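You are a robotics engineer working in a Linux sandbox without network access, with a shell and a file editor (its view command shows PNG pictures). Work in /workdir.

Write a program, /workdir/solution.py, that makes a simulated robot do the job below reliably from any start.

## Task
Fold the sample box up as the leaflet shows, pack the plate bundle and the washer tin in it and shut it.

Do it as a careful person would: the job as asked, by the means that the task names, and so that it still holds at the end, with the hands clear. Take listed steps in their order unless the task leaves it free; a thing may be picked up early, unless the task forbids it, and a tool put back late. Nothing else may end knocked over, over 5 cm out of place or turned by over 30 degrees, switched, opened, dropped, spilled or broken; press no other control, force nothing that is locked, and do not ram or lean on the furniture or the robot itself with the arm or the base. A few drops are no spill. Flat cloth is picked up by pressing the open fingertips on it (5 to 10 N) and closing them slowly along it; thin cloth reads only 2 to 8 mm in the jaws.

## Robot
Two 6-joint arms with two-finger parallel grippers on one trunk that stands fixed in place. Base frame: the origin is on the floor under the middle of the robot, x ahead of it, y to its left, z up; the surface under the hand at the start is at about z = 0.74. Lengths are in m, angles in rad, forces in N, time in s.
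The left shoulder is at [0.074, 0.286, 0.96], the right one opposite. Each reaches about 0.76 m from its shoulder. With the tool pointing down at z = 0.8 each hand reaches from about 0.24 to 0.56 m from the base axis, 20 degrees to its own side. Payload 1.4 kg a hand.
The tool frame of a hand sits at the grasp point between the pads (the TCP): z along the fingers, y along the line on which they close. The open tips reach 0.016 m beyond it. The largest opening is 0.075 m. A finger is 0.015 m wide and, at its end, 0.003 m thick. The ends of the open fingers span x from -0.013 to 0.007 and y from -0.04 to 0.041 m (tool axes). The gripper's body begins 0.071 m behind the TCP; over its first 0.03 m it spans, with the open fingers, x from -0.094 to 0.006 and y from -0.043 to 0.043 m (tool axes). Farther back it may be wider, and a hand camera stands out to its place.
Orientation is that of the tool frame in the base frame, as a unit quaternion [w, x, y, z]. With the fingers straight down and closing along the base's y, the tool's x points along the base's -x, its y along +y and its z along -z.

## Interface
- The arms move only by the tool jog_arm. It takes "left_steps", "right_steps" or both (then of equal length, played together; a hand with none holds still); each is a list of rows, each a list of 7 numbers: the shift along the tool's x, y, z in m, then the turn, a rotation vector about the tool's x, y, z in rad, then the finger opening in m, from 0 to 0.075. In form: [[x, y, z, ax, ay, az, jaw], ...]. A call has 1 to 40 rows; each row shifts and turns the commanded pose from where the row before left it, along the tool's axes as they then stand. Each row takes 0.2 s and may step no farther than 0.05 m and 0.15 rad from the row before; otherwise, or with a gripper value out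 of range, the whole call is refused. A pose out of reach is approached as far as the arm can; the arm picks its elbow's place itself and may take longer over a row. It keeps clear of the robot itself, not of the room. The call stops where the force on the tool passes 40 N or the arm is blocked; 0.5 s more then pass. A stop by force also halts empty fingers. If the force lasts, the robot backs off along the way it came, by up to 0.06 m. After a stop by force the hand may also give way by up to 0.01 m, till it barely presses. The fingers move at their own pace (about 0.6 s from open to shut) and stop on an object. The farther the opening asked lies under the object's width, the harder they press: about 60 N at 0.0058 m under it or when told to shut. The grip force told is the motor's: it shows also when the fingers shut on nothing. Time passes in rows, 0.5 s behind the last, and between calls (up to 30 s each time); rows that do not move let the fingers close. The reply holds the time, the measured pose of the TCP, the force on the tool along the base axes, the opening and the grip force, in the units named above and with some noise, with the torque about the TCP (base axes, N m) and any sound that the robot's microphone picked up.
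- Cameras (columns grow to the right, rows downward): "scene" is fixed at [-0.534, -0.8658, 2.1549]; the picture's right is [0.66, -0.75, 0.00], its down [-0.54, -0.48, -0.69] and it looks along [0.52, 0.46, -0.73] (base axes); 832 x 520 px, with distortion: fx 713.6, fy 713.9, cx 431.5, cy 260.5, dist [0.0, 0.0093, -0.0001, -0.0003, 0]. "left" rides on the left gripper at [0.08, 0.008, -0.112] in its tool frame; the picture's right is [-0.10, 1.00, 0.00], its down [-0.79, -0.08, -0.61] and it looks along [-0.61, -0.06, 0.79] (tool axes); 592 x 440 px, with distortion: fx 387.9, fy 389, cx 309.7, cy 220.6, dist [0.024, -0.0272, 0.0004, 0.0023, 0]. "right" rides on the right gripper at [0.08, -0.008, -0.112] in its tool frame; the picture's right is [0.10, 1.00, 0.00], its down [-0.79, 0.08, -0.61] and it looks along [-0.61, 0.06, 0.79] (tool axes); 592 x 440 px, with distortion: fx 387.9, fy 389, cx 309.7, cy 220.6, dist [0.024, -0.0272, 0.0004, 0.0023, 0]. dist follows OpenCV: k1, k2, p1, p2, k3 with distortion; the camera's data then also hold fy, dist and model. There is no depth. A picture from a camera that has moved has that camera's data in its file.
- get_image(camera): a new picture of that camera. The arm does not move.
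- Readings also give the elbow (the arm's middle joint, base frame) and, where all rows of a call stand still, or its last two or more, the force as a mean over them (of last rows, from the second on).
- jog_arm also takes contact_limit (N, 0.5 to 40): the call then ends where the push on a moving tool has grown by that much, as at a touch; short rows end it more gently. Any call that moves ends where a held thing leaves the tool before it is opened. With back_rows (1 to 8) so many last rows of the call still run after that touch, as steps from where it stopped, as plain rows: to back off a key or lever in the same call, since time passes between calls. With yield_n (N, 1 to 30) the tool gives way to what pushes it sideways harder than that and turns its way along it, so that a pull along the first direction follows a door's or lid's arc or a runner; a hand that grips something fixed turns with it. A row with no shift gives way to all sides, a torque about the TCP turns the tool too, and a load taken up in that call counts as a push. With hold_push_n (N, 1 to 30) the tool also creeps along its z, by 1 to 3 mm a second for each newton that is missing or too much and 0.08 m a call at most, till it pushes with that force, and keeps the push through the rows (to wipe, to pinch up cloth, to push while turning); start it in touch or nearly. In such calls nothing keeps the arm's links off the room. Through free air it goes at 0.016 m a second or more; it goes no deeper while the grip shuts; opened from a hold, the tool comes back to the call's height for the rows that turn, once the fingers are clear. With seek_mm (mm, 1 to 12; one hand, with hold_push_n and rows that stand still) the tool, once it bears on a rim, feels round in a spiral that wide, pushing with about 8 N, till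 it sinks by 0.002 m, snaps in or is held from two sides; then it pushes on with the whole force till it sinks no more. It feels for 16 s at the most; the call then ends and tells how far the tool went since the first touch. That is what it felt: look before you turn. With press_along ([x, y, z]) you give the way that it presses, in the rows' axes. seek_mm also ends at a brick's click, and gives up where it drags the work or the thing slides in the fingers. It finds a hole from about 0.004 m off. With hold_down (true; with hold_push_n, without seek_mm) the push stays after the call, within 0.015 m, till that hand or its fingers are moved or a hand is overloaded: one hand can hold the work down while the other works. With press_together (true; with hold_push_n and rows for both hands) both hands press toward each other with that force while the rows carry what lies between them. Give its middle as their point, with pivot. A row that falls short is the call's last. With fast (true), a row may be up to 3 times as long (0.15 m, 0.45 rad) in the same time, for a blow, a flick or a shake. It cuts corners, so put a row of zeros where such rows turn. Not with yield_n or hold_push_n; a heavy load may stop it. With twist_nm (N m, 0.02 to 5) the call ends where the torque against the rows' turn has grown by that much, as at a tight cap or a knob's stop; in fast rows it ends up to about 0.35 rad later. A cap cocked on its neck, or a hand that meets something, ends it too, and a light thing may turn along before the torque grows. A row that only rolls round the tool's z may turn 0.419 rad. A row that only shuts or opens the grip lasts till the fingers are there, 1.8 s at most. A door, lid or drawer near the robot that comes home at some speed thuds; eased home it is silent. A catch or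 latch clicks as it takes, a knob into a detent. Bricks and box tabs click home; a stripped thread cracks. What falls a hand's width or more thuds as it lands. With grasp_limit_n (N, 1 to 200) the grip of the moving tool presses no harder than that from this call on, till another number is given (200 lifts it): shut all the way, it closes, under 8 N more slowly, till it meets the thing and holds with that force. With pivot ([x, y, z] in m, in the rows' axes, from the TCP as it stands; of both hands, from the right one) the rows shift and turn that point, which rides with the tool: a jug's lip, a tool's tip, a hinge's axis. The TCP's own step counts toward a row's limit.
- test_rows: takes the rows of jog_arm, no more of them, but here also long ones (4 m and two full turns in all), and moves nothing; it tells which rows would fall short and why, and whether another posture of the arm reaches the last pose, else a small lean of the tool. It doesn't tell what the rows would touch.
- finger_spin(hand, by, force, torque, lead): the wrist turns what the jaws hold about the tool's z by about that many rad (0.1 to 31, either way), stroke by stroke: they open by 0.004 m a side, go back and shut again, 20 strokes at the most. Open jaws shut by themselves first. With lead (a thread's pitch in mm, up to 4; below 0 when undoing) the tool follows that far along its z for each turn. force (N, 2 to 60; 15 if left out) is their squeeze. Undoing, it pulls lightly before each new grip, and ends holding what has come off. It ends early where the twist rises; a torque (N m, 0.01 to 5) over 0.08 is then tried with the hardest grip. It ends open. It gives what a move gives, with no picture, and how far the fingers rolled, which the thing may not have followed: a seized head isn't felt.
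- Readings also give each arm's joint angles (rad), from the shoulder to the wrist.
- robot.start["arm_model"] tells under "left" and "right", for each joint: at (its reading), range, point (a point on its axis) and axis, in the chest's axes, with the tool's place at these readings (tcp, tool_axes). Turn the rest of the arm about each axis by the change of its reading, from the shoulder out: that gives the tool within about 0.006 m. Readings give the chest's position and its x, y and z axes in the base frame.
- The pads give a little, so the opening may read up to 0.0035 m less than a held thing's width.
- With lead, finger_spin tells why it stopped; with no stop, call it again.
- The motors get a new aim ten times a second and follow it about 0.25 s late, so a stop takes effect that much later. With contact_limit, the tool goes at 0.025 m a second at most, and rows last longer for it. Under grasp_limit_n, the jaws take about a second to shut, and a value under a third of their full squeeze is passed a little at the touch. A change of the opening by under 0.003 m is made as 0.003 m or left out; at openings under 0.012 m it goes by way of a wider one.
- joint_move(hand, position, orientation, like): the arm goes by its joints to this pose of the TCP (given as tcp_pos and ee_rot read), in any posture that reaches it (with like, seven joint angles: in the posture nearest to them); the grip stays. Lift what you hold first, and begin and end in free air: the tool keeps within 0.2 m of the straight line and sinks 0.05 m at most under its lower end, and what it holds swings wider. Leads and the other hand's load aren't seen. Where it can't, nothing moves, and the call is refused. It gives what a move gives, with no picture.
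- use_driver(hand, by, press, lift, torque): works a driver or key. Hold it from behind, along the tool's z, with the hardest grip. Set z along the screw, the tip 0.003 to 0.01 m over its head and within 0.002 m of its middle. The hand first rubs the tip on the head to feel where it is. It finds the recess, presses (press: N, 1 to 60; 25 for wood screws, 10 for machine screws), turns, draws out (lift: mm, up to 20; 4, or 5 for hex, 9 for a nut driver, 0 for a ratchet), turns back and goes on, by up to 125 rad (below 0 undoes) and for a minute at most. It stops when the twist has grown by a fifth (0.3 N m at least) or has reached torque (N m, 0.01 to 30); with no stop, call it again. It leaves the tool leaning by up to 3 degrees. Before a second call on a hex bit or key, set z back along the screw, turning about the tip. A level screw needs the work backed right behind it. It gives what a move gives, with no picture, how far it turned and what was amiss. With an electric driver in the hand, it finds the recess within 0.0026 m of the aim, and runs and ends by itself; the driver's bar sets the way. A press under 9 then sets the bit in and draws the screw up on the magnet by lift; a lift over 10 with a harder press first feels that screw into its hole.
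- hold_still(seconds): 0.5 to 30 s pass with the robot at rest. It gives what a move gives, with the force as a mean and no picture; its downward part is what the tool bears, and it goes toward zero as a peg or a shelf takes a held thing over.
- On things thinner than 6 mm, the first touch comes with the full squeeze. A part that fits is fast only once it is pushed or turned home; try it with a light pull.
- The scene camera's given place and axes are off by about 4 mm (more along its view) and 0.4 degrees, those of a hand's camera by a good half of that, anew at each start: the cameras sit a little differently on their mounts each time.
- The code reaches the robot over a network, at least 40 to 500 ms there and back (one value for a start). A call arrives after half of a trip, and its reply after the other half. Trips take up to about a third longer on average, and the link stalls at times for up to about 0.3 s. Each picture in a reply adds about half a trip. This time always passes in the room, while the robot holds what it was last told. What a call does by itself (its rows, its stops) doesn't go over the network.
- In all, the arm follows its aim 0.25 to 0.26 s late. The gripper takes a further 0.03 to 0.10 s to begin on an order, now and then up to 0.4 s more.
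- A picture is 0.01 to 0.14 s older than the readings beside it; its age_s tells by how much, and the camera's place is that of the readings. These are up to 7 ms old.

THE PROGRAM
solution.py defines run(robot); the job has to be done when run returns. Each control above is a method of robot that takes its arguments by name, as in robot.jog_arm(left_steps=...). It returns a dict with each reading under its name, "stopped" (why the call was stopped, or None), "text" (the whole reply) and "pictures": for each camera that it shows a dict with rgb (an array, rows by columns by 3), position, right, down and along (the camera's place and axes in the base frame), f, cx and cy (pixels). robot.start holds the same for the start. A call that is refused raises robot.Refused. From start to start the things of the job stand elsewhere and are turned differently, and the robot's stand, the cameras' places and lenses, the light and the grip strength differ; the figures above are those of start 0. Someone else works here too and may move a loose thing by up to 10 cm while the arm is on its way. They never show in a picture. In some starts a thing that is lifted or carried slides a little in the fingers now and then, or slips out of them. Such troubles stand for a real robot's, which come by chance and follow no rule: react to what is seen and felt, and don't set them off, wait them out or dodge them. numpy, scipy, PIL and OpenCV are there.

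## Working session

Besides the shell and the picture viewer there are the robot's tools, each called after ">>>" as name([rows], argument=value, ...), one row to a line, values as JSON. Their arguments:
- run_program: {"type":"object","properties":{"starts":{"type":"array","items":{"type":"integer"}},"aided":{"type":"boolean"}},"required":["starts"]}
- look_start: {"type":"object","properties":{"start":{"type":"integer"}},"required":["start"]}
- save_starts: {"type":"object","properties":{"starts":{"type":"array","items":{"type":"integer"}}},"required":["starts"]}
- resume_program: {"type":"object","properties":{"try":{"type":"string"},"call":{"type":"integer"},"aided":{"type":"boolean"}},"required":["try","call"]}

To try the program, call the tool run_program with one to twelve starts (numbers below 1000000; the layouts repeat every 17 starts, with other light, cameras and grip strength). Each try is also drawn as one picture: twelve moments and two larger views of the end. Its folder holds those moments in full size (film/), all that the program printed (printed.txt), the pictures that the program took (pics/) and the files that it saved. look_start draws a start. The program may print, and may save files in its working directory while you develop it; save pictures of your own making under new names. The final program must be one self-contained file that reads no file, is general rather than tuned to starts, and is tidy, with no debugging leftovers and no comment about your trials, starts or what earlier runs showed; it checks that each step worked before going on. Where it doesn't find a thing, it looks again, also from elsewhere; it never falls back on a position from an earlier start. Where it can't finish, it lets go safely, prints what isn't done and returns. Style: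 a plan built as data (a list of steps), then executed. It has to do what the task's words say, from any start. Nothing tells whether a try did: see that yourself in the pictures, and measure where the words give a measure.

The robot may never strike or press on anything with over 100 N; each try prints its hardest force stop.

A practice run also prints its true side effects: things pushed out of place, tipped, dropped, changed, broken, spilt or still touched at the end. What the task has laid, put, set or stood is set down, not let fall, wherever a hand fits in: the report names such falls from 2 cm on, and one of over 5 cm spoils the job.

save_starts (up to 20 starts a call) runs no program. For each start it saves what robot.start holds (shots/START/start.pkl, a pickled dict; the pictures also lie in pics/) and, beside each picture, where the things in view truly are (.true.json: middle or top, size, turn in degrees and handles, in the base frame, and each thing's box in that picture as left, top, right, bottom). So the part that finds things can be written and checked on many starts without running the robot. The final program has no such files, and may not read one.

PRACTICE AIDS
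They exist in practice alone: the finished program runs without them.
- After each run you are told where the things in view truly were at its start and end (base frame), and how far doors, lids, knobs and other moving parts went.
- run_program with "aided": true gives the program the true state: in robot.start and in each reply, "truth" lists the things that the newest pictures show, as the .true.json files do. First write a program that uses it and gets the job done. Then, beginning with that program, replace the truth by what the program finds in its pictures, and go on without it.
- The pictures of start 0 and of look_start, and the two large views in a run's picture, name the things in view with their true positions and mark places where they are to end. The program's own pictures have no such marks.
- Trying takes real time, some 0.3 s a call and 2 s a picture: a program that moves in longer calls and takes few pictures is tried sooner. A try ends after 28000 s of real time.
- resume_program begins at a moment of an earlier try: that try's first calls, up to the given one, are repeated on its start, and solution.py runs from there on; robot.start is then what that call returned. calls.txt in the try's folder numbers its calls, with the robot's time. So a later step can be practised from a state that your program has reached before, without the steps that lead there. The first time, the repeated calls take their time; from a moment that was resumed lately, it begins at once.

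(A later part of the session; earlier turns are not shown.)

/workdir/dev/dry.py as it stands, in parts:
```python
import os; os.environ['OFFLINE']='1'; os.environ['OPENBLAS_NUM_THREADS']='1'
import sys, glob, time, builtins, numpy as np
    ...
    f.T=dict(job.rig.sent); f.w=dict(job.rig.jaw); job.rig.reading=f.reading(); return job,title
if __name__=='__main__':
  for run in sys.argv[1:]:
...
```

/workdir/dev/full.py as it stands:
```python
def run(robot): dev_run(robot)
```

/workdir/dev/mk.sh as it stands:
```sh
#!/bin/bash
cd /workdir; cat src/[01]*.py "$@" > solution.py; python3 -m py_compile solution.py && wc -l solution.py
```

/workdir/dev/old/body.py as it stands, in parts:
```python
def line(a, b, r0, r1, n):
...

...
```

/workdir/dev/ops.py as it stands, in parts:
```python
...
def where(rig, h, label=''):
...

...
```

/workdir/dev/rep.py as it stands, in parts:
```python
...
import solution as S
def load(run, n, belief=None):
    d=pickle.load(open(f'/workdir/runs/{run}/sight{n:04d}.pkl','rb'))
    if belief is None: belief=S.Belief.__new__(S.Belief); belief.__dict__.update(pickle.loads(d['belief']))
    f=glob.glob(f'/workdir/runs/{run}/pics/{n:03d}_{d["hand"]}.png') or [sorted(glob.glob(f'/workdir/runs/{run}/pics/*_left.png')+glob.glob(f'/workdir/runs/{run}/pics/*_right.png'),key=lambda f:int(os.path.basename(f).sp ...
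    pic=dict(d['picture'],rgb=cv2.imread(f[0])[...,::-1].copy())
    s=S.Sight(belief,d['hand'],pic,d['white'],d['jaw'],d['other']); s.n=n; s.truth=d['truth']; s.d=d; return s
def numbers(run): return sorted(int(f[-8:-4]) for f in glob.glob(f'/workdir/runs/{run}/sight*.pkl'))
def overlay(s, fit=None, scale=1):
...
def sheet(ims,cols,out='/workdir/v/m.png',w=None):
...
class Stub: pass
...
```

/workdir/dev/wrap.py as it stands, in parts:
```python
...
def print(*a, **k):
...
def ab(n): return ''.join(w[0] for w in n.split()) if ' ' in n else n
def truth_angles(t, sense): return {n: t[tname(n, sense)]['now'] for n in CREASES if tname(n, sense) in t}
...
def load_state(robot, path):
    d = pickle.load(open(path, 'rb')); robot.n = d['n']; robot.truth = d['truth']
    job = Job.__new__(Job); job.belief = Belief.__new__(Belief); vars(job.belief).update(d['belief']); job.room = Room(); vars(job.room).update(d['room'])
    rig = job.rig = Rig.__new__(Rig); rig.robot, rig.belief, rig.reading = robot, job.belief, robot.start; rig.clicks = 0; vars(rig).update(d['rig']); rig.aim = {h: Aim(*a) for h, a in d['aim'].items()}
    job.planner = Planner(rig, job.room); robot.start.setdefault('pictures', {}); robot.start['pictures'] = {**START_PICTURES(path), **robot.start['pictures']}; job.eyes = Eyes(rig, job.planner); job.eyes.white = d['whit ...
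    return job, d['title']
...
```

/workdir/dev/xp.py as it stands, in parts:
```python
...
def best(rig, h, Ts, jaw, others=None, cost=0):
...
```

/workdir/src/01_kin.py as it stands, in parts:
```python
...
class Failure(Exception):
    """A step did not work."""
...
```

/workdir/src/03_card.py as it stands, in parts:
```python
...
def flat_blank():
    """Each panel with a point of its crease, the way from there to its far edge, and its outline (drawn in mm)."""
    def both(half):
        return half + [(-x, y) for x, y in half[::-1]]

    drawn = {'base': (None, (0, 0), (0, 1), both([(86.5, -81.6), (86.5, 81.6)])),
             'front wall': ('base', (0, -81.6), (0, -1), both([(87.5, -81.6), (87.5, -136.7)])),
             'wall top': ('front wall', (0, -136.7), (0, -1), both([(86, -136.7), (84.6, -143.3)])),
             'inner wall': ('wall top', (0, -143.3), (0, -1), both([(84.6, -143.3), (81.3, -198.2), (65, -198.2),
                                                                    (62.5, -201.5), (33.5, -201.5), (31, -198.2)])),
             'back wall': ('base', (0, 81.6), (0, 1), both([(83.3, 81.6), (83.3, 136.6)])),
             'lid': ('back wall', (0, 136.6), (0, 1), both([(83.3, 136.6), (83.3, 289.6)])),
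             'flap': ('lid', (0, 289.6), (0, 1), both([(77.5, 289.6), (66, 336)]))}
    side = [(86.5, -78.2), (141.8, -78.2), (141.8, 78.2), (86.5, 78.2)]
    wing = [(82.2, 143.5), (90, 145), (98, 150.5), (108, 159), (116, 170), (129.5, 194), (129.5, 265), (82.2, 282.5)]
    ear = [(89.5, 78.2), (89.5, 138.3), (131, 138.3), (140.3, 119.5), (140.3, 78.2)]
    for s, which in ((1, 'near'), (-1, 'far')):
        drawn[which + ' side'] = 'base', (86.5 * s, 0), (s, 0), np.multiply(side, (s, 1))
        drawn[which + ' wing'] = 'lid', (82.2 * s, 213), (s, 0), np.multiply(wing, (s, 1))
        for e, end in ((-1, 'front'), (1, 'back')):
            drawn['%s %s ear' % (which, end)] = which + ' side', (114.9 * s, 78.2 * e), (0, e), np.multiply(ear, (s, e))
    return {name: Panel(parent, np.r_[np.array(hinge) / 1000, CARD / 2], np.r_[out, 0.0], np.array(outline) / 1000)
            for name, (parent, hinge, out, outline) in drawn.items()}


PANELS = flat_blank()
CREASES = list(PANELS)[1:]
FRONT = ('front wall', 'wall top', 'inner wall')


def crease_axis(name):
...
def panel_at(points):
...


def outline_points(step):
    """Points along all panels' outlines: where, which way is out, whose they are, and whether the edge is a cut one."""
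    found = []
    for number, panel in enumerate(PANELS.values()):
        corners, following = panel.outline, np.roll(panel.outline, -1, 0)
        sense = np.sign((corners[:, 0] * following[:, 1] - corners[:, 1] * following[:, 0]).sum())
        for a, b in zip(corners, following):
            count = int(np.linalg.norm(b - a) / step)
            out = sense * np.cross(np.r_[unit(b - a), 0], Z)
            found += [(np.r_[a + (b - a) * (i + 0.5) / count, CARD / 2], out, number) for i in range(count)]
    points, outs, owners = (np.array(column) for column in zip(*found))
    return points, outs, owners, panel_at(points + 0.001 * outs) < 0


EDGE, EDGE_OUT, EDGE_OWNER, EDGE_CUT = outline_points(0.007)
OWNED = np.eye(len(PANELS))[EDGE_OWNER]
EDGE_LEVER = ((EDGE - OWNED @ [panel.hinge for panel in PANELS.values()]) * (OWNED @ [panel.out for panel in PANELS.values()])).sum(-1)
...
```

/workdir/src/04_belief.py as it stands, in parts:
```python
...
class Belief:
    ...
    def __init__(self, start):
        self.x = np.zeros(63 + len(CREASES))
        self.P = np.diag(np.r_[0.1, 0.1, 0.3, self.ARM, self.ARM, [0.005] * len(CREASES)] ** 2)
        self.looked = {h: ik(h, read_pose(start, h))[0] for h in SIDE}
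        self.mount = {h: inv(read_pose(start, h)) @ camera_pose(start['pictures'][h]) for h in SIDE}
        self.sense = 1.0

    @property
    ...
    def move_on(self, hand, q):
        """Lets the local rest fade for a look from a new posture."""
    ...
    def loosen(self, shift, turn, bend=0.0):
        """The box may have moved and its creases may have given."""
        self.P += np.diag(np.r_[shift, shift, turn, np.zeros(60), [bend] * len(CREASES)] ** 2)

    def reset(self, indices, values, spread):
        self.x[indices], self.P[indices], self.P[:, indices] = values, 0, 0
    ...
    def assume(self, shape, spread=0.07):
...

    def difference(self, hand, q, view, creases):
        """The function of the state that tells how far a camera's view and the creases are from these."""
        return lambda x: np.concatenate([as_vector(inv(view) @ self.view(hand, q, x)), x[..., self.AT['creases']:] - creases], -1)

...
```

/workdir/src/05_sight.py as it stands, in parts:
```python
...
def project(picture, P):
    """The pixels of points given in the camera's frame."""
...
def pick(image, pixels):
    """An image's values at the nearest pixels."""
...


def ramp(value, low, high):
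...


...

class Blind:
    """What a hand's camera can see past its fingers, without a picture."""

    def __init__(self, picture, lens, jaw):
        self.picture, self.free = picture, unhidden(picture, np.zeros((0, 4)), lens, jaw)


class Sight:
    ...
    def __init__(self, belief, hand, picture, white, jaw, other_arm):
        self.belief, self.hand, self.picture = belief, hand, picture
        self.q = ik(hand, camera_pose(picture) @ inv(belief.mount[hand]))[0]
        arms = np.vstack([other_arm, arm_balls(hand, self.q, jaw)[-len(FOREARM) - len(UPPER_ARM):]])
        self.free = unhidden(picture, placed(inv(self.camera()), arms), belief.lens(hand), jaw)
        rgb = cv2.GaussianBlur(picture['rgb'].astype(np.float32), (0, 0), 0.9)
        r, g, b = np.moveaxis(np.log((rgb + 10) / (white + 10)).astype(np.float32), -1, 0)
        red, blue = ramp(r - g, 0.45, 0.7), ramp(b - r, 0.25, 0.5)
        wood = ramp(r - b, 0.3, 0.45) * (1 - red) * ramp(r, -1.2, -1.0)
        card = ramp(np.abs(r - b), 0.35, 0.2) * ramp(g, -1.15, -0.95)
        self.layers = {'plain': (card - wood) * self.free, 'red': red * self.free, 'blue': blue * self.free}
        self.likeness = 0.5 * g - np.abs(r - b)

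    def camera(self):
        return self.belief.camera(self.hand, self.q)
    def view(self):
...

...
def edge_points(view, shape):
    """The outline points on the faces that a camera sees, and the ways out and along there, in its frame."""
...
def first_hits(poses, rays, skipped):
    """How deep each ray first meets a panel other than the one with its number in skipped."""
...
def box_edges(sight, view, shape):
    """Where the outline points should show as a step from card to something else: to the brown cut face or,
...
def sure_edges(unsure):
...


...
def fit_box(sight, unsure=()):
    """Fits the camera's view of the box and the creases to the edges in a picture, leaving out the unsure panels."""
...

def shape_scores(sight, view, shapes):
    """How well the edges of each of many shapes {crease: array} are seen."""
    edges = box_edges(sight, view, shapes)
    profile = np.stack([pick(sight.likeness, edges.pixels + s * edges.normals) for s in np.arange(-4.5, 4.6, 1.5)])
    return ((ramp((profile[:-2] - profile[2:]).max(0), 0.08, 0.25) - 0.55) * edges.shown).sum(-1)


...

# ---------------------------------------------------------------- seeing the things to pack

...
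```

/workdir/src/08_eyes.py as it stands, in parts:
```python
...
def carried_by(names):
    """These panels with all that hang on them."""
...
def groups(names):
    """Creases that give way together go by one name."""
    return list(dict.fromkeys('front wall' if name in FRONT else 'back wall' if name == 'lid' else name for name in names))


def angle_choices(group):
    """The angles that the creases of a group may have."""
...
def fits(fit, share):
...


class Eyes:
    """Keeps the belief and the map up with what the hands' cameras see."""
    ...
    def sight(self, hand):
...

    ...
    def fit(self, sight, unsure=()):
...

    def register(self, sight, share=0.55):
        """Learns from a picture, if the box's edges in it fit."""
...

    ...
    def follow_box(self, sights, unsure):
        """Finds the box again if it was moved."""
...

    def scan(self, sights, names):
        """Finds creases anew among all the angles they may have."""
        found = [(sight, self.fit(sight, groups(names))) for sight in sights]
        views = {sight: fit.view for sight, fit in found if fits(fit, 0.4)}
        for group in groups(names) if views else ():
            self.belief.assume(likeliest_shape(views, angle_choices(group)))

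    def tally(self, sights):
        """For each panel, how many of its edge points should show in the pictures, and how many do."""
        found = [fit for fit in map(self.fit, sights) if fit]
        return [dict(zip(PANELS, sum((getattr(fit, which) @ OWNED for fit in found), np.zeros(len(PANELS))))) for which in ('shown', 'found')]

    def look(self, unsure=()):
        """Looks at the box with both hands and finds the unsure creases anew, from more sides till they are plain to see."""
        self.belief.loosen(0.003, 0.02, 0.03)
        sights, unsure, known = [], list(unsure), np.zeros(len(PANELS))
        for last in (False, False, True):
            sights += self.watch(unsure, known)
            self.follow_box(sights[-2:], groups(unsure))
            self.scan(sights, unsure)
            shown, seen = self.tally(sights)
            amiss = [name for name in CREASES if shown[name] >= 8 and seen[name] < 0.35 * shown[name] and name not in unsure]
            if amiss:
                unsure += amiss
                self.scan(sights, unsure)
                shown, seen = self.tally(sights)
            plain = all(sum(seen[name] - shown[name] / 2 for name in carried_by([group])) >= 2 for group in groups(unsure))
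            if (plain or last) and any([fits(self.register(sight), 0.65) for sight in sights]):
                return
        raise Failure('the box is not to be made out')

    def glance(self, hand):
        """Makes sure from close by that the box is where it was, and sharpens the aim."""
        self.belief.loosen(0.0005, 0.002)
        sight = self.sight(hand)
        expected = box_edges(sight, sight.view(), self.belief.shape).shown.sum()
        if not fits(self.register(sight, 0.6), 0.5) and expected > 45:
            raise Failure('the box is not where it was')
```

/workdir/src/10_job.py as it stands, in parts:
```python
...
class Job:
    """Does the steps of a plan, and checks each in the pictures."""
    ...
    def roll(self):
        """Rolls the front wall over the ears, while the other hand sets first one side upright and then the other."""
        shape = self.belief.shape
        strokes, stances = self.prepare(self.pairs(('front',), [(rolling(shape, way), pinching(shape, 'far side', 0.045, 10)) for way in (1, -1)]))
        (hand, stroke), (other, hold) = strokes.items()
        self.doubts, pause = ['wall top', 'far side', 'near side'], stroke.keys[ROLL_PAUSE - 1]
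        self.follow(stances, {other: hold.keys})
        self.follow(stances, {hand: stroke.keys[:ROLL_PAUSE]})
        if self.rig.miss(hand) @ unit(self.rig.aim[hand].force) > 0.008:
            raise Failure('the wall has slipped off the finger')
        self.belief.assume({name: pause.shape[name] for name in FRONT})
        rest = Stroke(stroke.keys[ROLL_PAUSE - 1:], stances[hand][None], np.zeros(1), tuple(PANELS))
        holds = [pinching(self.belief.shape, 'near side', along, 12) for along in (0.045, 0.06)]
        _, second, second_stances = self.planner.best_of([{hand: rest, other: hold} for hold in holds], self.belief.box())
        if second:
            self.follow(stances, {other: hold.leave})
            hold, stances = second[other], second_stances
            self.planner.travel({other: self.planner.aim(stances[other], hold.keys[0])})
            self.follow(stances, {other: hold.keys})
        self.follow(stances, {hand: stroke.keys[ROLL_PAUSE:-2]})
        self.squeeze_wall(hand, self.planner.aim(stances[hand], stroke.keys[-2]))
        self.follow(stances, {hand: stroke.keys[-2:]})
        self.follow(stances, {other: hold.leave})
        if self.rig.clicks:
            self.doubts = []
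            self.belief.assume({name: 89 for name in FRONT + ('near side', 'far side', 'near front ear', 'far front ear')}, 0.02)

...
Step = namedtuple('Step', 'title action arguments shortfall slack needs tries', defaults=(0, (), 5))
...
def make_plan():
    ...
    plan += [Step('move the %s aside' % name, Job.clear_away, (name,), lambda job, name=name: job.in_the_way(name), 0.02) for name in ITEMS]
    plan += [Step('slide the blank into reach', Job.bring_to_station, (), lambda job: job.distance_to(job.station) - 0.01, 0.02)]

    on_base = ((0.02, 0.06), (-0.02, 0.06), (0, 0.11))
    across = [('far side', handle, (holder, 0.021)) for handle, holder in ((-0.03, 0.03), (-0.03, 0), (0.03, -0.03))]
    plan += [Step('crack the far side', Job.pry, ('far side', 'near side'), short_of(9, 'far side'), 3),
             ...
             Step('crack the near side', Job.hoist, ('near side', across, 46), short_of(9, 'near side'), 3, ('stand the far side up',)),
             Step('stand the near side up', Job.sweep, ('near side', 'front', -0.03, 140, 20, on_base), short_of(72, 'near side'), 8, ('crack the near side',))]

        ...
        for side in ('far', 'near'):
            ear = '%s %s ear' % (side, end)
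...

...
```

```bash
cd /workdir && cat > dev/bench.py <<'EOF'
import os; os.environ['OPENBLAS_NUM_THREADS']='1'
from rep import *
import re, json
S.print=lambda *a,**k: None
def looks(run):
    """(title, [sight numbers], truth angles)"""
    ns=numbers(run); ds={n:pickle.load(open(f'/workdir/runs/{run}/sight{n:04d}.pkl','rb')) for n in ns}
    heads=[(int(m[1]),m[2]) for m in re.finditer(r'=== #(\d+) \d+s (.*) attempt',open(f'/workdir/runs/{run}/log.txt').read())]
    sense=pickle.loads(ds[ns[-1]]['belief'])['sense']; A={n:0.0 for n in S.CREASES}; out=[]
    for (a,title),(b,_) in zip(heads,heads[1:]+[(9999,'')]):
        mine=[n for n in ns if a<n<=b]; w=[]
        for n in mine[::-1]:
            if abs(ds[n]['jaw']-S.WATCHING_JAW)<0.004 or (len(w)%2 and abs(w[0]-n)==1): w.insert(0,n)
            else: break
        for n in mine: A.update(S.truth_angles(ds[n]['truth'],sense))
        if len(w)>=2: out.append((title,w,dict(A)))
    return out
def doubts(title):
    c=[n for n in S.CREASES if n in title]
    if 'roll' in title: return ['wall top','far side','near side']
    if 'shut' in title or 'back wall' in title: return ['back wall','lid']
    if not c: return []
    c=max(c,key=len)
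    if 'ear' in c.split(): return [S.PANELS[c].parent,c]
    if 'stand' in title: return S.carried_by([c])
    return [c]
class Out(Exception): pass
def test(run,title,w,A,wrong):
    b=load(run,w[0]).belief; D=doubts(title); P=dict(A)
    for n in D:
        if 'stand' in title and 'ear' in n.split(): P[n]=0
        elif wrong and (n==D[-1] or 'stand' in title and n==D[0]): P[n]=10 if A[n]>45 else 85 if 'crack' not in title else 0
        else: P[n]=A[n]-5
    b.fixed=getattr(b,'fixed',[]); b.assume(P,0.03); b.assume({n:P[n] for n in D},0.15)
    if A['inner wall']>85 and 'roll' not in title and hasattr(b,'fix'): b.fix({n:A[n] for n in S.TRAY})
    e=S.Eyes.__new__(S.Eyes); e.belief=b; e.rig=Stub(); q=list(w); used=[]
    def watch(names,known):
        if len(q)<2: used.append('+'); return []
        used.append('.'); return [load(run,q.pop(0),b) for _ in range(2)]
    e.watch=watch
    try: e.look(D); r=''
    except S.Failure: r='FAIL'
    bad=' '.join('%s %.0f(%.0f)'%(S.ab(n),b.shape[n],A[n]) for n in S.CREASES if abs(b.shape[n]-A[n])>7)
    return ''.join(used),r+bad
S.Eyes.register=S._register
if __name__=='__main__':
    tot=[0,0,0]; t0=time.process_time()
    for run in sys.argv[1:]:
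        for title,w,A in looks(run):
            if not re.search(os.environ.get('T',''),title): continue
            rs=[test(run,title,w,A,k) for k in (0,1)]; tot[0]+=1; tot[1]+=bool(rs[0][1]); tot[2]+=bool(rs[1][1])
            if rs[0][1] or rs[1][1] or os.environ.get('V'): print(run,w[0],title.replace(' the',''),rs,flush=True)
    print('looks, bad with right prior, bad with wrong prior',tot,'%.0fs'%(time.process_time()-t0))
EOF
python3 - <<'EOF'
import re
p='/workdir/src/05_sight.py'; s=open(p).read()
old=s[s.index('def shape_scores('):s.index('# ---------------------------------------------------------------- seeing the things to pack')]
new='''def cover_scores(sight, pixels, depth, left_out):
    """For each of many sets of outline pixels: how much card, less wood, they enclose, in squares of 7 mm."""
    plain = cv2.resize(sight.layers['plain'], None, fx=0.25, fy=0.25, interpolation=cv2.INTER_AREA)
    plain, scores = np.minimum(plain, 0.5 * plain), []
    panels = [EDGE_OWNER == number for number, name in enumerate(PANELS) if name not in left_out]
    for outline in (4 * pixels - 6).astype(np.int32):
        covered = np.zeros(plain.shape, np.uint8)
        for owned in panels:
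            cv2.fillPoly(covered, [outline[owned]], 1, shift=4)
        scores.append((plain * covered).sum())
    return np.array(scores) * (4 * depth / sight.picture['f'] / 0.007) ** 2


def shape_scores(sight, view, shapes, left_out):
    """How well each of many shapes {crease: array} is seen: by its edges, and by what it covers."""
    edges = box_edges(sight, view, shapes)
    profile = np.stack([pick(sight.likeness, edges.pixels + s * edges.normals) for s in np.arange(-4.5, 4.6, 1.5)])
    steps = (ramp((profile[:-2] - profile[2:]).max(0), 0.06, 0.22) - 0.5) * edges.shown * sure_edges(left_out)
    return steps.sum(-1) + 0.3 * cover_scores(sight, edges.pixels, np.linalg.norm(view[:3, 3]), left_out)


def likeliest_shape(views, choices, left_out):
    """Of the choices {crease: array} for some creases, the one that the pictures {sight: view} bear out best."""
    shape, count = next(iter(views)).belief.shape, len(next(iter(choices.values())))
    parts = [{**shape, **{name: a[first:first + 40] for name, a in choices.items()}} for first in range(0, count, 40)]
    scores = np.concatenate([sum(shape_scores(sight, view, part, left_out) for sight, view in views.items()) for part in parts])
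    scores -= sum(2 * np.minimum(np.abs(a - shape[name]) / 30, 1) for name, a in choices.items())
    return {name: a[scores.argmax()] for name, a in choices.items()}


'''
s=s.replace(old,new); open(p,'w').write(s)

p='/workdir/src/08_eyes.py'; s=open(p).read()
old=s[s.index('    def scan(self'):s.index('    def tally(self')]
new='''    def scan(self, sights, names):
        """Finds creases anew among all the angles they may have: first each without those that are to come, then with them."""
        found, order = [(sight, self.fit(sight, groups(names))) for sight in sights], groups(names)
        views = {sight: fit.view for sight, fit in found if fits(fit, 0.4)}
        for number, group in enumerate(order * min(len(order), 2) if views else ()):
            self.belief.assume(likeliest_shape(views, angle_choices(group), carried_by(order[number + 1:])))

'''
s=s.replace(old,new)
s=s.replace("""    return list(dict.fromkeys('front wall' if name in FRONT else 'back wall' if name == 'lid' else name for name in names))""",
"""    heads = {'front wall' if name in FRONT else 'back wall' if name == 'lid' else name for name in names}
    return [name for name in CREASES if name in heads]""")
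s=s.replace("sights, unsure, known = [], list(unsure), np.zeros(len(PANELS))","sights, unsure, known = [], [name for name in unsure if name not in self.belief.fixed], np.zeros(len(PANELS))")
s=s.replace("seen[name] < 0.35 * shown[name] and name not in unsure]","seen[name] < 0.35 * shown[name] and name not in unsure + self.belief.fixed]")
open(p,'w').write(s)

p='/workdir/src/04_belief.py'; s=open(p).read()
s=s.replace("self.sense = 1.0\n","self.sense, self.fixed = 1.0, []\n")
s=s.replace("[bend] * len(CREASES)] ** 2)\n\n    def reset","bend * ~np.isin(CREASES, self.fixed)] ** 2)\n\n    def reset")
s=s.replace("""    def difference(self""","""    def fix(self, shape):
        \"\"\"These creases are locked from now on.\"\"\"
        self.assume(shape, 0.015)
        self.fixed += list(shape)

    def difference(self""")
open(p,'w').write(s)

p='/workdir/src/03_card.py'; s=open(p).read()
s=s.replace("FRONT = ('front wall', 'wall top', 'inner wall')\n","FRONT = ('front wall', 'wall top', 'inner wall')\nTRAY = FRONT + ('near side', 'far side', 'near front ear', 'far front ear')\n")
open(p,'w').write(s)

p='/workdir/src/10_job.py'; s=open(p).read()
s=s.replace("""            self.belief.assume({name: 89 for name in FRONT + ('near side', 'far side', 'near front ear', 'far front ear')}, 0.02)""","""            self.belief.fix(dict.fromkeys(TRAY, 90))""")
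s=s.replace("Step('stand the near side up', Job.sweep, ('near side', 'front', -0.03, 140, 20, on_base)","Step('stand the near side up', Job.sweep, ('near side', 'front', -0.03, 140, 12, on_base)")
open(p,'w').write(s)
EOF
dev/mk.sh dev/wrap.py dev/full.py; cd dev; (timeout 570 python3 bench.py 073_start11 073_start3 > /tmp/b1.txt 2>&1 &  timeout 570 python3 bench.py 073_start0 073_start5 > /tmp/b2.txt 2>&1; wait); cut -c1-200 /tmp/b1.txt /tmp/b2.txt
```

```text
2202 solution.py
073_start11 113 crack near side [('...', 'ffe -21(-1)'), ('...', 'ffe -21(-1)')]
073_start11 227 turn near back ear in [('.', 'ns 130(78) nbe -4(90)'), ('.', 'ns 130(78) nbe -4(90)')]
073_start11 267 turn near front ear in [('..+', 'ns 128(79) nfe 14(-24)'), ('..+', 'ns 128(79) nfe 14(-24)')]
073_start11 275 turn near front ear in [('...', 'fw 22(1) wt 90(0) iw 14(0) ns 131(79) nfe 12(-24) nbe -0(97) fs 54(76) ffe 57(90) fbe 60(86)'), ('...', 'FAILnfe 85(-24)')]
073_start3 93 crack far side [('.++', 'nfe -9(0) fs -2(8)'), ('.++', 'nfe -9(0) fs -2(8)')]
073_start3 105 crack far side [('.++', 'nw 18(0) fw 15(1)'), ('.++', 'FAILnfe -9(0) nbe -45(0) ffe -9(0) fbe -18(0)')]
073_start3 117 stand far side up [('.++', 'fs 97(84) ffe 92(-1) fbe -9(-1)'), ('.++', 'fs 97(84) ffe 92(-1) fbe -9(-1)')]
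073_start3 160 stand near side up [('..+', 'flap 132(0) ns 132(87) nw 60(10) ffe 12(-1)'), ('..+', 'FAILfw 22(0) wt 75(-0) iw 11(-0) flap 132(0) ns 132(87) nw 63(10) nfe 18(-14) nbe 57(-14) ffe 15(-1)
073_start3 185 turn near back ear in [('...', 'FAILfs 87(79)'), ('...', '')]
073_start3 213 turn near back ear in [('.', 'ns 131(81) nbe -4(87)'), ('.', 'ns 131(81) nbe -4(87)')]
073_start3 269 turn near front ear in [('.++', ''), ('.', 'nfe -1(86)')]
073_start3 299 roll front wall over [('.', 'wt 75(90) iw 45(89)'), ('.', 'wt 75(90) iw 45(89)')]
073_start3 323 roll front wall over [('.', 'wt 76(90) iw 46(89)'), ('.', 'wt 76(90) iw 46(89)')]
073_start3 352 fold far wing [('.++', 'FAILlid 14(-0) fw 118(103)'), ('.++', 'FAILlid 14(-0) fw 118(103)')]
073_start3 375 crack flap [('.++', 'flap 8(0) fw 132(103)'), ('.++', 'flap 8(0) fw 132(103)')]
073_start3 454 shut lid [('.++', 'FAILlid 54(95) flap 69(85) fw 84(102)'), ('.++', 'FAILlid 60(95) flap 72(85) fw 84(102)')]
looks, bad with right prior, bad with wrong prior [50, 15, 15] 466s
073_start0 102 stand near side up [('...', 'ns 126(90) nfe -13(-25) nbe -43(-25)'), ('...', 'ns 126(90) nfe -13(-25) nbe -43(-25)')]
073_start0 166 turn near back ear in [('...', 'ns 130(77) nfe -5(-25) nbe -3(89)'), ('...', 'ns 130(77) nfe -5(-25) nbe -3(89)')]
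073_start0 205 turn near front ear in [('...', 'nfe -1(87)'), ('...', 'nfe -1(87)')]
073_start0 254 roll front wall over [('.++', 'FAIL'), ('.++', 'FAILns 10(90)')]
073_start0 265 crack far wing [('.++', 'fw 4(12)'), ('.++', 'fw 4(12)')]
073_start5 102 crack far side [('.++', 'nw 27(0)'), ('.++', 'nw 27(0)')]
073_start5 114 stand far side up [('.++', 'fs 104(83) ffe 93(-1)'), ('.++', 'fs 104(83) ffe 93(-1)')]
073_start5 194 stand near side up [('..+', 'FAILnfe 0(-42) nbe 0(-42)'), ('..+', 'FAILns 10(95) nfe 0(-42) nbe 0(-42)')]
073_start5 230 turn near back ear in [('.++', 'ns 127(82) nfe -6(-41) nbe -2(95)'), ('.', '')]
073_start5 241 turn far front ear in [('.++', 'FAIL'), ('.++', 'FAIL')]
073_start5 252 turn near front ear in [('...', 'FAILns 69(87) nw 15(1) nfe 9(88)'), ('...', '')]
073_start5 311 crack front wall [('.', 'wt 12(1)'), ('.', 'wt 12(1)')]
073_start5 330 roll front wall over [('.++', 'FAILwt 75(90) iw 11(89) ns 69(90) fs 126(89)'), ('.++', 'FAILwt 75(90) iw 75(89)')]
073_start5 364 fold far wing [('.++', 'FAILlid 14(0) fw 120(103)'), ('.++', 'FAILlid 14(0) fw 120(103)')]
073_start5 398 crack flap [('.', 'flap 9(0)'), ('.', 'flap 9(0)')]
073_start5 417 crack back wall [('.++', 'FAILnw 0(102)'), ('.++', 'FAILnw 0(102)')]
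073_start5 428 crack back wall [('.++', 'FAILbw -0(12) flap 133(65) nw -25(95) fw 129(103)'), ('.++', 'FAILbw -0(12) flap 133(65) nw -25(95) fw 129(103)')]
073_start5 502 pack washer tin [('.++', 'FAIL'), ('.++', 'FAIL')]
looks, bad with right prior, bad with wrong prior [59, 18, 16] 501s
```

```bash
cd /workdir/dev && cat > sh2.py <<'EOF'
from bench import *
# sh2.py RUN firstsight "ns=130,nbe=-4" : true angles (top) and a rival (bottom)
run,n0=sys.argv[1],int(sys.argv[2]); title,w,A=[l for l in looks(run) if l[1][0]==n0][0]
names={S.ab(n):n for n in S.CREASES}; names['fwing']='far wing'; names['fw']='front wall'
rival={names[k]:float(v) for k,v in (x.split('=') for x in sys.argv[3].split(','))}
ims=[]
for shape in (A,{**A,**rival}):
    for n in w[:2]:
        s=load(run,n); s.belief.assume(A,0.02); s.belief.loosen(0.003,0.02); s.belief.move_on(s.hand,s.q); f=S.fit_box(s); view=f.view if f else s.view()
        e=S.box_edges(s,view,shape); im=s.picture['rgb'][...,::-1].copy()
        profile = np.stack([S.pick(s.likeness, e.pixels + k * e.normals) for k in np.arange(-4.5, 4.6, 1.5)]); st=S.ramp((profile[:-2] - profile[2:]).max(0), 0.06, 0.22)
        for i,p in enumerate(e.pixels): cv2.circle(im,tuple(int(v+.5) for v in np.clip(p,-9,2000)),1 if e.shown[i] else 0,(0,int(255*st[i]),int(255*(1-st[i]))) if e.shown[i] else (255,0,0),-1)
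        sh={k:np.array([v]) for k,v in shape.items()}
        print(n,'edge %.1f'%((st-.5)*e.shown).sum(),'total %.1f'%S.shape_scores(s,view,sh,[])[0]); ims.append(im)
sheet(ims,2)
EOF
python3 sh2.py 073_start3 213 ns=131,nbe=-4
```

```text
Traceback (most recent call last):
  File "/workdir/dev/sh2.py", line 9, in <module>
    s=load(run,n); s.belief.assume(A,0.02); s.belief.loosen(0.003,0.02); s.belief.move_on(s.hand,s.q); f=S.fit_box(s); view=f.view if f else s.view()
                                            ~~~~~~~~~~~~~~~^^^^^^^^^^^^
  File "/workdir/solution.py", line 392, in loosen
    self.P += np.diag(np.r_[shift, shift, turn, np.zeros(60), bend * ~np.isin(CREASES, self.fixed)] ** 2)
                                                                                       ^^^^^^^^^^
AttributeError: 'Belief' object has no attribute 'fixed'
```

View /workdir/v/m.png

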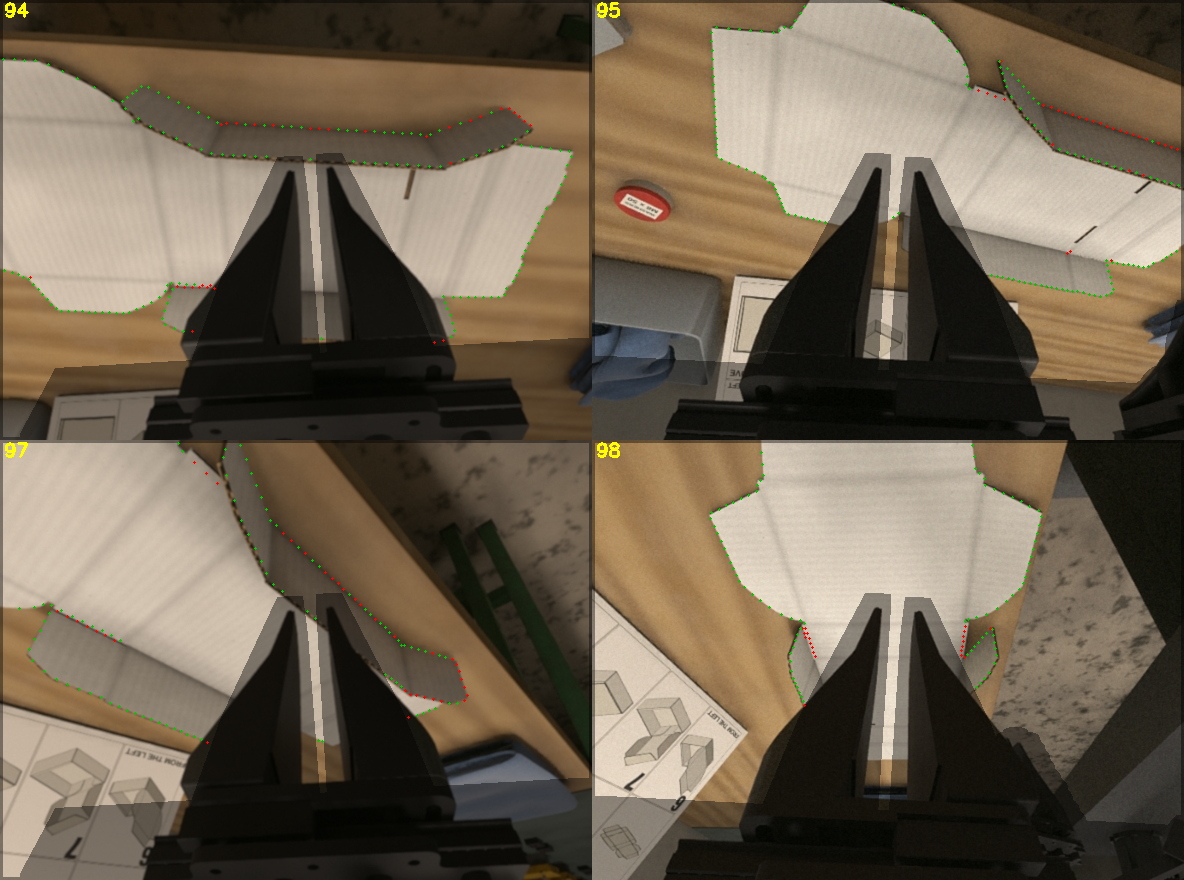

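```bash
cd /workdir/dev && sed -i "s/belief.__dict__.update(pickle.loads(d\['belief'\]))/belief.fixed=[]; belief.__dict__.update(pickle.loads(d['belief']))/" rep.py && sed -i "s/job.belief = Belief.__new__(Belief); vars/job.belief = Belief.__new__(Belief); job.belief.fixed = []; vars/" wrap.py && python3 sh2.py 073_start3 213 ns=131,nbe=-4
```

```text
213 edge 59.8 total 233.4
214 edge 54.5 total 340.2
213 edge 54.3 total 231.3
214 edge 51.3 total 338.0
```

View /workdir/v/m.png

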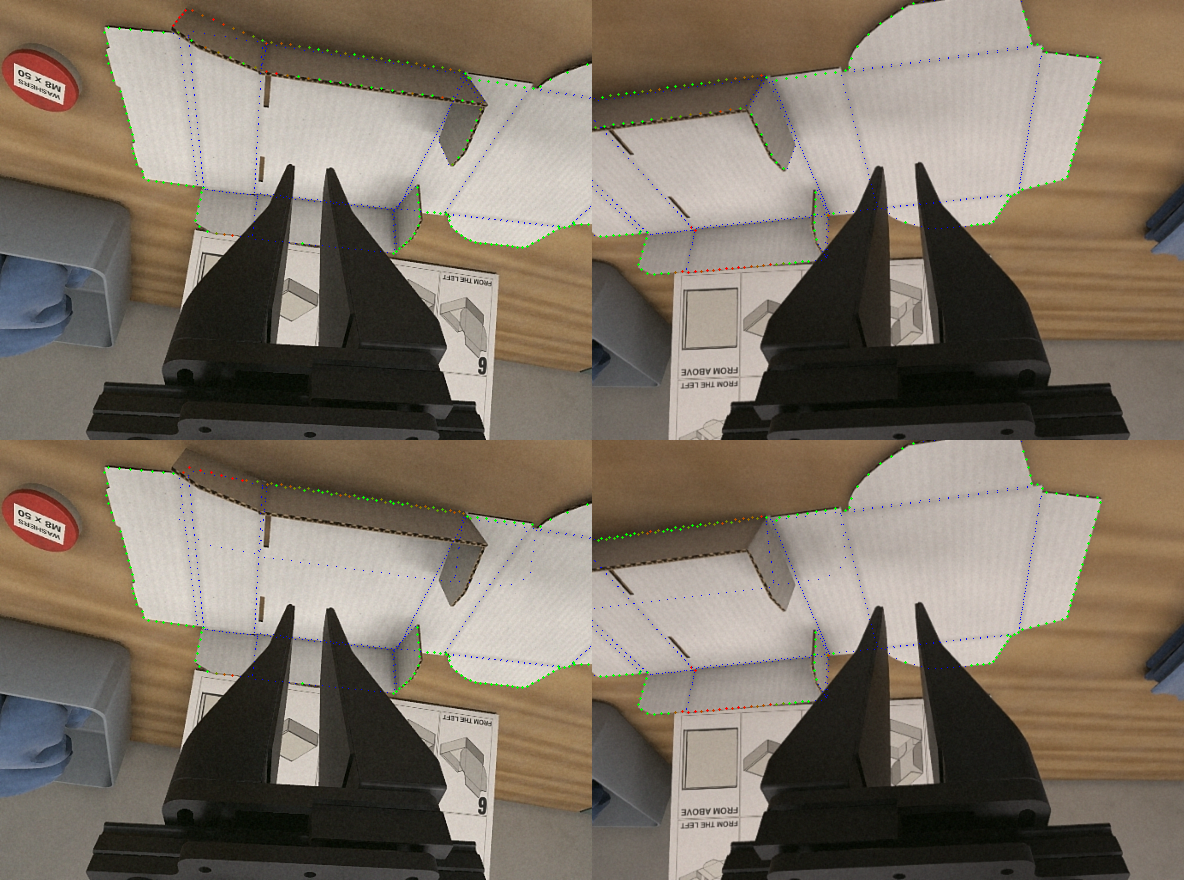

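```bash
cd /workdir && python3 - <<'EOF'
p='/workdir/src/03_card.py'; s=open(p).read()
s=s.replace("""    \"\"\"Points along all panels' outlines: where, which way is out, whose they are, and whether the edge is a cut one.\"\"\"""",
"""    \"\"\"Points along all panels' outlines: where, which way is out, whose they are, and which panel lies beyond (-1 for none).\"\"\"""")
s=s.replace("return points, outs, owners, panel_at(points + 0.001 * outs) < 0","return points, outs, owners, panel_at(points + 0.001 * outs)")
s=s.replace("EDGE, EDGE_OUT, EDGE_OWNER, EDGE_CUT = outline_points(0.007)\n","EDGE, EDGE_OUT, EDGE_OWNER, EDGE_BEYOND = outline_points(0.007)\nEDGE_CUT, EDGE_CREASE = EDGE_BEYOND < 0, np.maximum(EDGE_OWNER, EDGE_BEYOND) - 1\n")
open(p,'w').write(s)

p='/workdir/src/05_sight.py'; s=open(p).read()
s=s.replace("""        self.likeness = 0.5 * g - np.abs(r - b)
""","""        self.likeness = 0.5 * g - np.abs(r - b)
        self.steps = oriented_steps([g, r - b], self.free)
""")
s=s.replace("""class Blind:""","""def oriented_steps(channels, free):
    \"\"\"For eight directions: how surely a sharp step in brightness or colour that runs across it lies close to each pixel.\"\"\"
    slopes, maps = [[cv2.Sobel(c, -1, *order, ksize=5, scale=1 / 32) for order in ((1, 0), (0, 1))] for c in channels], []
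    for turn in np.arange(8) * np.pi / 8:
        cos, sin, reach = float(np.cos(turn)), float(np.sin(turn)), np.zeros((5, 5), np.uint8)
        cv2.line(reach, (2 - round(2 * cos), 2 - round(2 * sin)), (2 + round(2 * cos), 2 + round(2 * sin)), 1)
        step = np.max([np.abs(du * cos + dv * sin) - 1.5 * np.abs(dv * cos - du * sin) for du, dv in slopes], 0)
        maps.append(ramp(cv2.dilate(step * free, reach), 0.05, 0.16))
    return np.stack(maps, -1)


class Blind:""")
old=s[s.index('def cover_scores('):s.index('# ---------------------------------------------------------------- seeing the things to pack')]
new='''def evidence(sight, view, shape):
    """How plainly each cut edge and bent crease should show in a picture, and how surely a step shows there."""
    points, _, along, poses = edge_points(view, shape)
    pixels, depth = project(sight.picture, points), np.maximum(points[..., 2], 1e-3)
    tangent = project(sight.picture, points + 0.007 * along) - pixels
    direction = np.round(np.arctan2(-tangent[..., 0], tangent[..., 1]) * 8 / np.pi).astype(int) % 8
    bends = np.abs(np.stack(np.broadcast_arrays(*(shape[name] for name in CREASES)), -1))[..., EDGE_CREASE]
    clear = (depth > 0.04) & (first_hits(poses, points / depth[..., None], EDGE_OWNER) > depth - 0.004) & pick(sight.free, pixels)
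    plainly = clear * np.where(EDGE_CUT, 1, 0.5 * ramp(bends, 20, 45)) * ramp(np.linalg.norm(tangent, axis=-1), 0, 8)
    return plainly, np.take_along_axis(pick(sight.steps, pixels), direction[..., None], -1)[..., 0]


def likeliest_shape(views, choices, left_out):
    """Of the choices {crease: array} for some creases, the one that the pictures {sight: view} bear out best,
    and by how much it beats all that are unlike it."""
    shape, count = next(iter(views)).belief.shape, len(next(iter(choices.values())))
    scores = -sum(1.5 * np.minimum(np.abs(a - shape[name]) / 30, 1) for name, a in choices.items())
    for first in range(0, count, 40):
        for sight, view in views.items():
            plainly, seen = evidence(sight, view, {**shape, **{name: a[first:first + 40] for name, a in choices.items()}})
            scores[first:first + 40] += (plainly * (seen - 0.4)) @ sure_edges(left_out)
    best = {name: a[scores.argmax()] for name, a in choices.items()}
    return best, scores.max() - scores[sum(np.abs(a - best[name]) for name, a in choices.items()) > 14 * len(best)].max()


'''
s=s.replace(old,new); open(p,'w').write(s)

p='/workdir/src/08_eyes.py'; s=open(p).read()
old=s[s.index('    def scan(self'):s.index('    def glance(self')]
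new='''    def views(self, sights, unsure):
        \"\"\"The box's pose in each of the pictures in which its sure panels fit.\"\"\"
        found = [(sight, self.fit(sight, groups(unsure))) for sight in sights]
        return {sight: fit.view for sight, fit in found if fits(fit, 0.4)}

    def scan(self, views, names):
        """Finds creases anew among all the angles they may have, first each without those that are to come, then with them;
        tells whether they were plain to see."""
        order, margins = groups(names), {}
        for number, group in enumerate(order * min(len(order), 2)):
            shape, margins[group] = likeliest_shape(views, angle_choices(group), carried_by(order[number + 1:]))
            self.belief.assume(shape)
        return all(margin > 4 for margin in margins.values())

    def amiss(self, views):
        """The creases whose panels do not show where they are believed to be."""
        found = [evidence(sight, view, self.belief.shape) for sight, view in views.items()]
        shown, seen = (sum(plainly * weight for plainly, weight in pairs) @ OWNED for pairs in ([(f[0], EDGE_CUT) for f in found], [(f[0], EDGE_CUT * f[1]) for f in found]))
        return [name for name, should, does in zip(PANELS, shown, seen) if should > 8 and does < 0.35 * should and name in CREASES]

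    def look(self, unsure=()):
        """Looks at the box with both hands and finds the unsure creases anew, from more sides till they are plain to see."""
        self.belief.loosen(0.003, 0.02, 0.03)
        sights, unsure, known = [], set(unsure) - set(self.belief.fixed), np.zeros(len(PANELS))
        for last in (False, False, True):
            sights += self.watch(list(unsure), known)
            self.follow_box(sights[-2:], groups(unsure))
            views = self.views(sights, unsure)
            if views:
                plain = self.scan(views, unsure)
                amiss = set(self.amiss(views)) - unsure - set(self.belief.fixed)
                if amiss:
                    unsure |= amiss
                    plain = self.scan(views, unsure)
                if (plain or last) and any([fits(self.register(sight), 0.55) for sight in sights]):
                    return
        raise Failure('the box is not to be made out')

'''
s=s.replace(old,new); open(p,'w').write(s)
EOF
dev/mk.sh dev/wrap.py dev/full.py; cd dev; cat > b2.sh <<'EOF'
#!/bin/bash
cd /workdir/dev; A=(); B=(); i=0; for r in "$@"; do if ((i++%2)); then B+=($r); else A+=($r); fi; done
timeout 570 python3 bench.py ${A[@]} > /tmp/b1.txt 2>&1 & timeout 570 python3 bench.py ${B[@]} > /tmp/b2.txt 2>&1; wait; cat /tmp/b1.txt /tmp/b2.txt | sed "s/[]['(,]\+/ /g; s/_start/_/" | cut -c1-${W:-150}
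EOF
chmod +x b2.sh; ./b2.sh 073_start11 073_start0 073_start3 073_start5
```

```text
2217 solution.py
073_11 275 turn near front ear in  ...   ffe 35 90) )   ...   ) 
073_3 93 crack far side  .   fs -1 8) )   .   fs -1 8) ) 
073_3 105 crack far side  .   )   .++   FAIL ) 
073_3 117 stand far side up  .++   fs 9 84) )   .++   fs 9 84) ) 
073_3 299 roll front wall over  .   ffe 81 90) )   ..   ) 
073_3 323 roll front wall over  .+   ffe 81 90) )   .++   ) 
073_3 375 crack flap  .   flap 11 0) )   .   flap 11 0) ) 
073_3 454 shut lid  .++   FAILlid 84 95) )   .++   FAILlid 84 95) ) 
looks  bad with right prior  bad with wrong prior  50  7  5  106s
073_0 254 roll front wall over  .++   FAIL )   .++   FAILns 10 90) ) 
073_5 114 stand far side up  .++   fs 1 83) )   .++   fs 1 83) ) 
073_5 194 stand near side up  ..+   FAILnfe 0 -42) nbe 0 -42) )   ..+   FAILns 10 95) nfe 0 -42) nbe 0 -42) ) 
073_5 398 crack flap  .   flap 10 0) )   .   flap 10 0) ) 
073_5 417 crack back wall  .++   FAIL )   .++   FAIL ) 
073_5 428 crack back wall  .++   FAILbw 93 12) lid 90 -1) flap 57 65) )   .++   FAILbw 93 12) lid 90 -1) flap 57 65) ) 
looks  bad with right prior  bad with wrong prior  59  6  6  101s
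```

```bash
cd /workdir/dev && cat > sh2.py <<'EOF'
from bench import *
# sh2.py RUN:firstsight[:rival] ... : evidence for the true angles (and a rival)
names={S.ab(n):n for n in S.CREASES}; names['fwing']='far wing'; names['fw']='front wall'; ims=[]
for arg in sys.argv[1:]:
  run,n0,*rv=arg.split(':'); run=run.replace('_','_start'); title,w,A=[l for l in looks(run) if l[1][0]==int(n0)][0]
  for shape in [A]+[{**A,**{names[k]:float(v) for k,v in (x.split('=') for x in r.split(','))}} for r in rv]:
    for n in w[:2]:
        s=load(run,n); s.belief.assume(A,0.02); s.belief.loosen(0.003,0.02); s.belief.move_on(s.hand,s.q); f=S.fit_box(s,S.carried_by(S.groups(doubts(title)))); view=f.view if f else s.view()
        pl,st=S.evidence(s,view,shape); im=s.picture['rgb'][...,::-1].copy(); px=S.project(s.picture,S.edge_points(view,shape)[0])
        for i,p in enumerate(px):
            if pl[i]>0.2: cv2.circle(im,tuple(int(v+.5) for v in np.clip(p,-9,2000)),1,(0,int(255*st[i]),int(255*(1-st[i]))),-1)
        cv2.putText(im,'%s %d fit %s sc %.0f'%(run,n,f and '%d/%d'%(f.found.sum(),f.shown.sum()),pl@(st-.4)),(4,430),0,0.5,(0,255,255),1); ims.append(im)
sheet(ims,2 if len(ims)<=4 else 4,w=None if len(ims)<=4 else 480)
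EOF
python3 sh2.py 073_3:117 073_3:93 073_3:375 073_5:428
```

```text
(no output)
```

View /workdir/v/m.png

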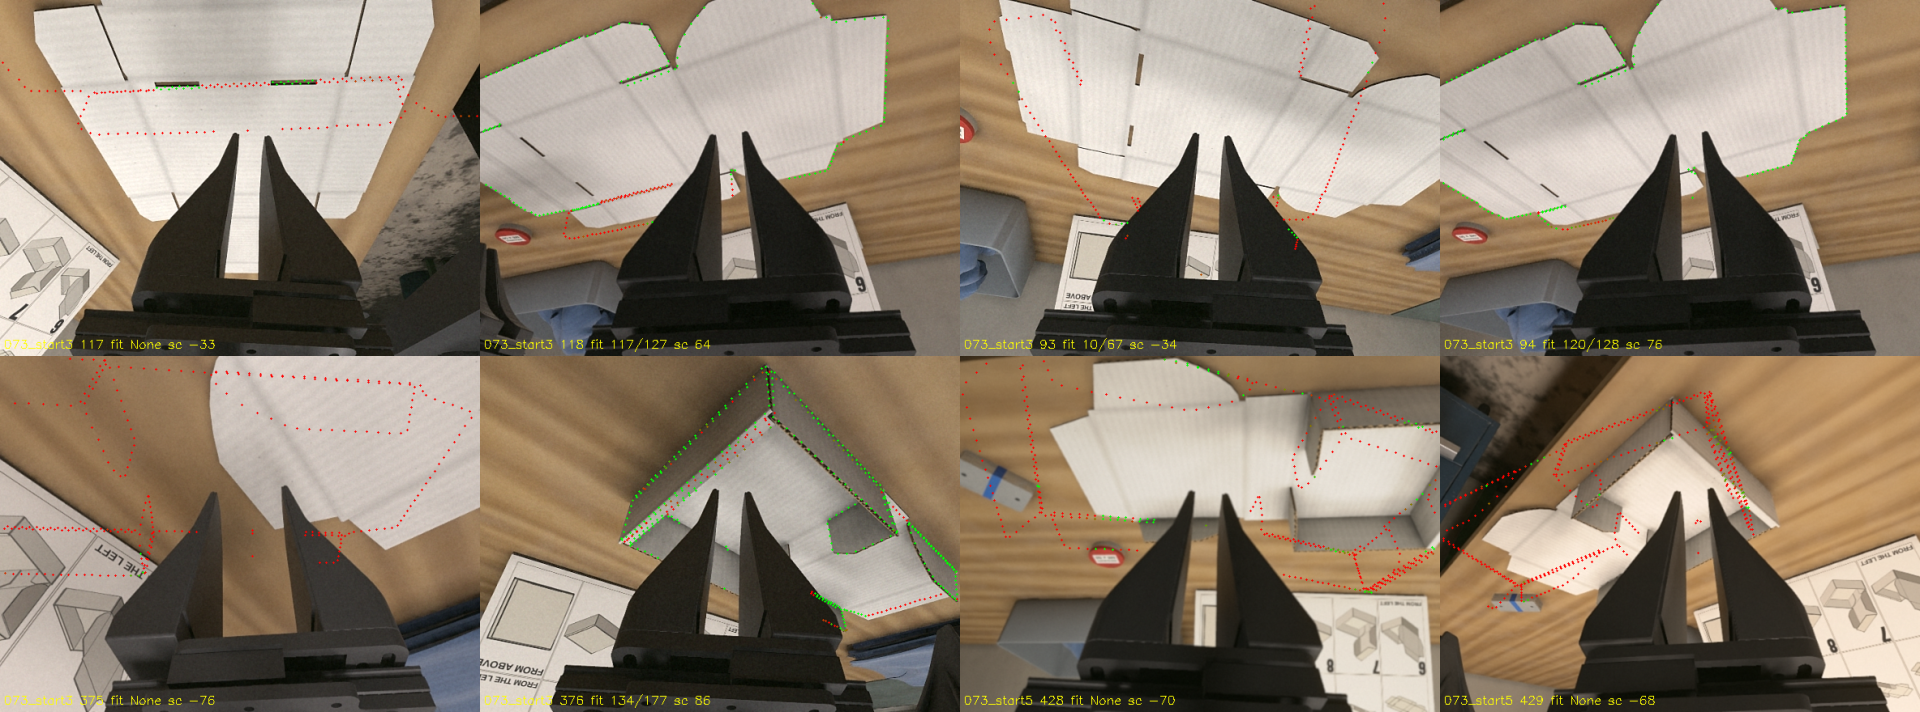

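```bash
cd /workdir/dev && ls ../runs/073_start3/pics | head -8; ls ../runs/073_start3/pics | wc -l; python3 -c "
from rep import *
print(len(numbers('073_start3')))"; python3 - <<'EOF'
s=open('rep.py').read()
a=s.index("    f=glob.glob("); b=s.index("    pic=dict(")
s=s[:a]+"    f=[PICS(run)[numbers(run).index(n)]]\n"+s[b:]
s=s.replace("def load(run","""import functools
@functools.cache
def PICS(run):
    fs=sorted(glob.glob(f'/workdir/runs/{run}/pics/*_left.png')+glob.glob(f'/workdir/runs/{run}/pics/*_right.png'),key=lambda f:int(os.path.basename(f).split('_')[0]))
    return fs[-len(numbers(run)):]
def load(run""")
s=s.replace("def numbers(run)","@functools.cache\ndef numbers(run)")
open('rep.py','w').write(s)
EOF
./b2.sh 073_start11 073_start0 073_start3 073_start5
```

```text
000_left.json
000_left.png
000_right.json
000_right.png
000_scene.json
000_scene.png
005_left.json
005_left.png
366
180
073_3 299 roll front wall over  .   ffe 81 90) )   ..   ) 
073_3 323 roll front wall over  .+   ffe 81 90) )   .++   ) 
073_3 375 crack flap  .   flap 11 0) )   .   flap 11 0) ) 
looks  bad with right prior  bad with wrong prior  50  3  1  95s
073_5 398 crack flap  .   flap 10 0) )   .   flap 10 0) ) 
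073_5 482 pack plate bundle  .   flap 73 65) )   .   flap 73 65) ) 
looks  bad with right prior  bad with wrong prior  59  2  2  94s
```

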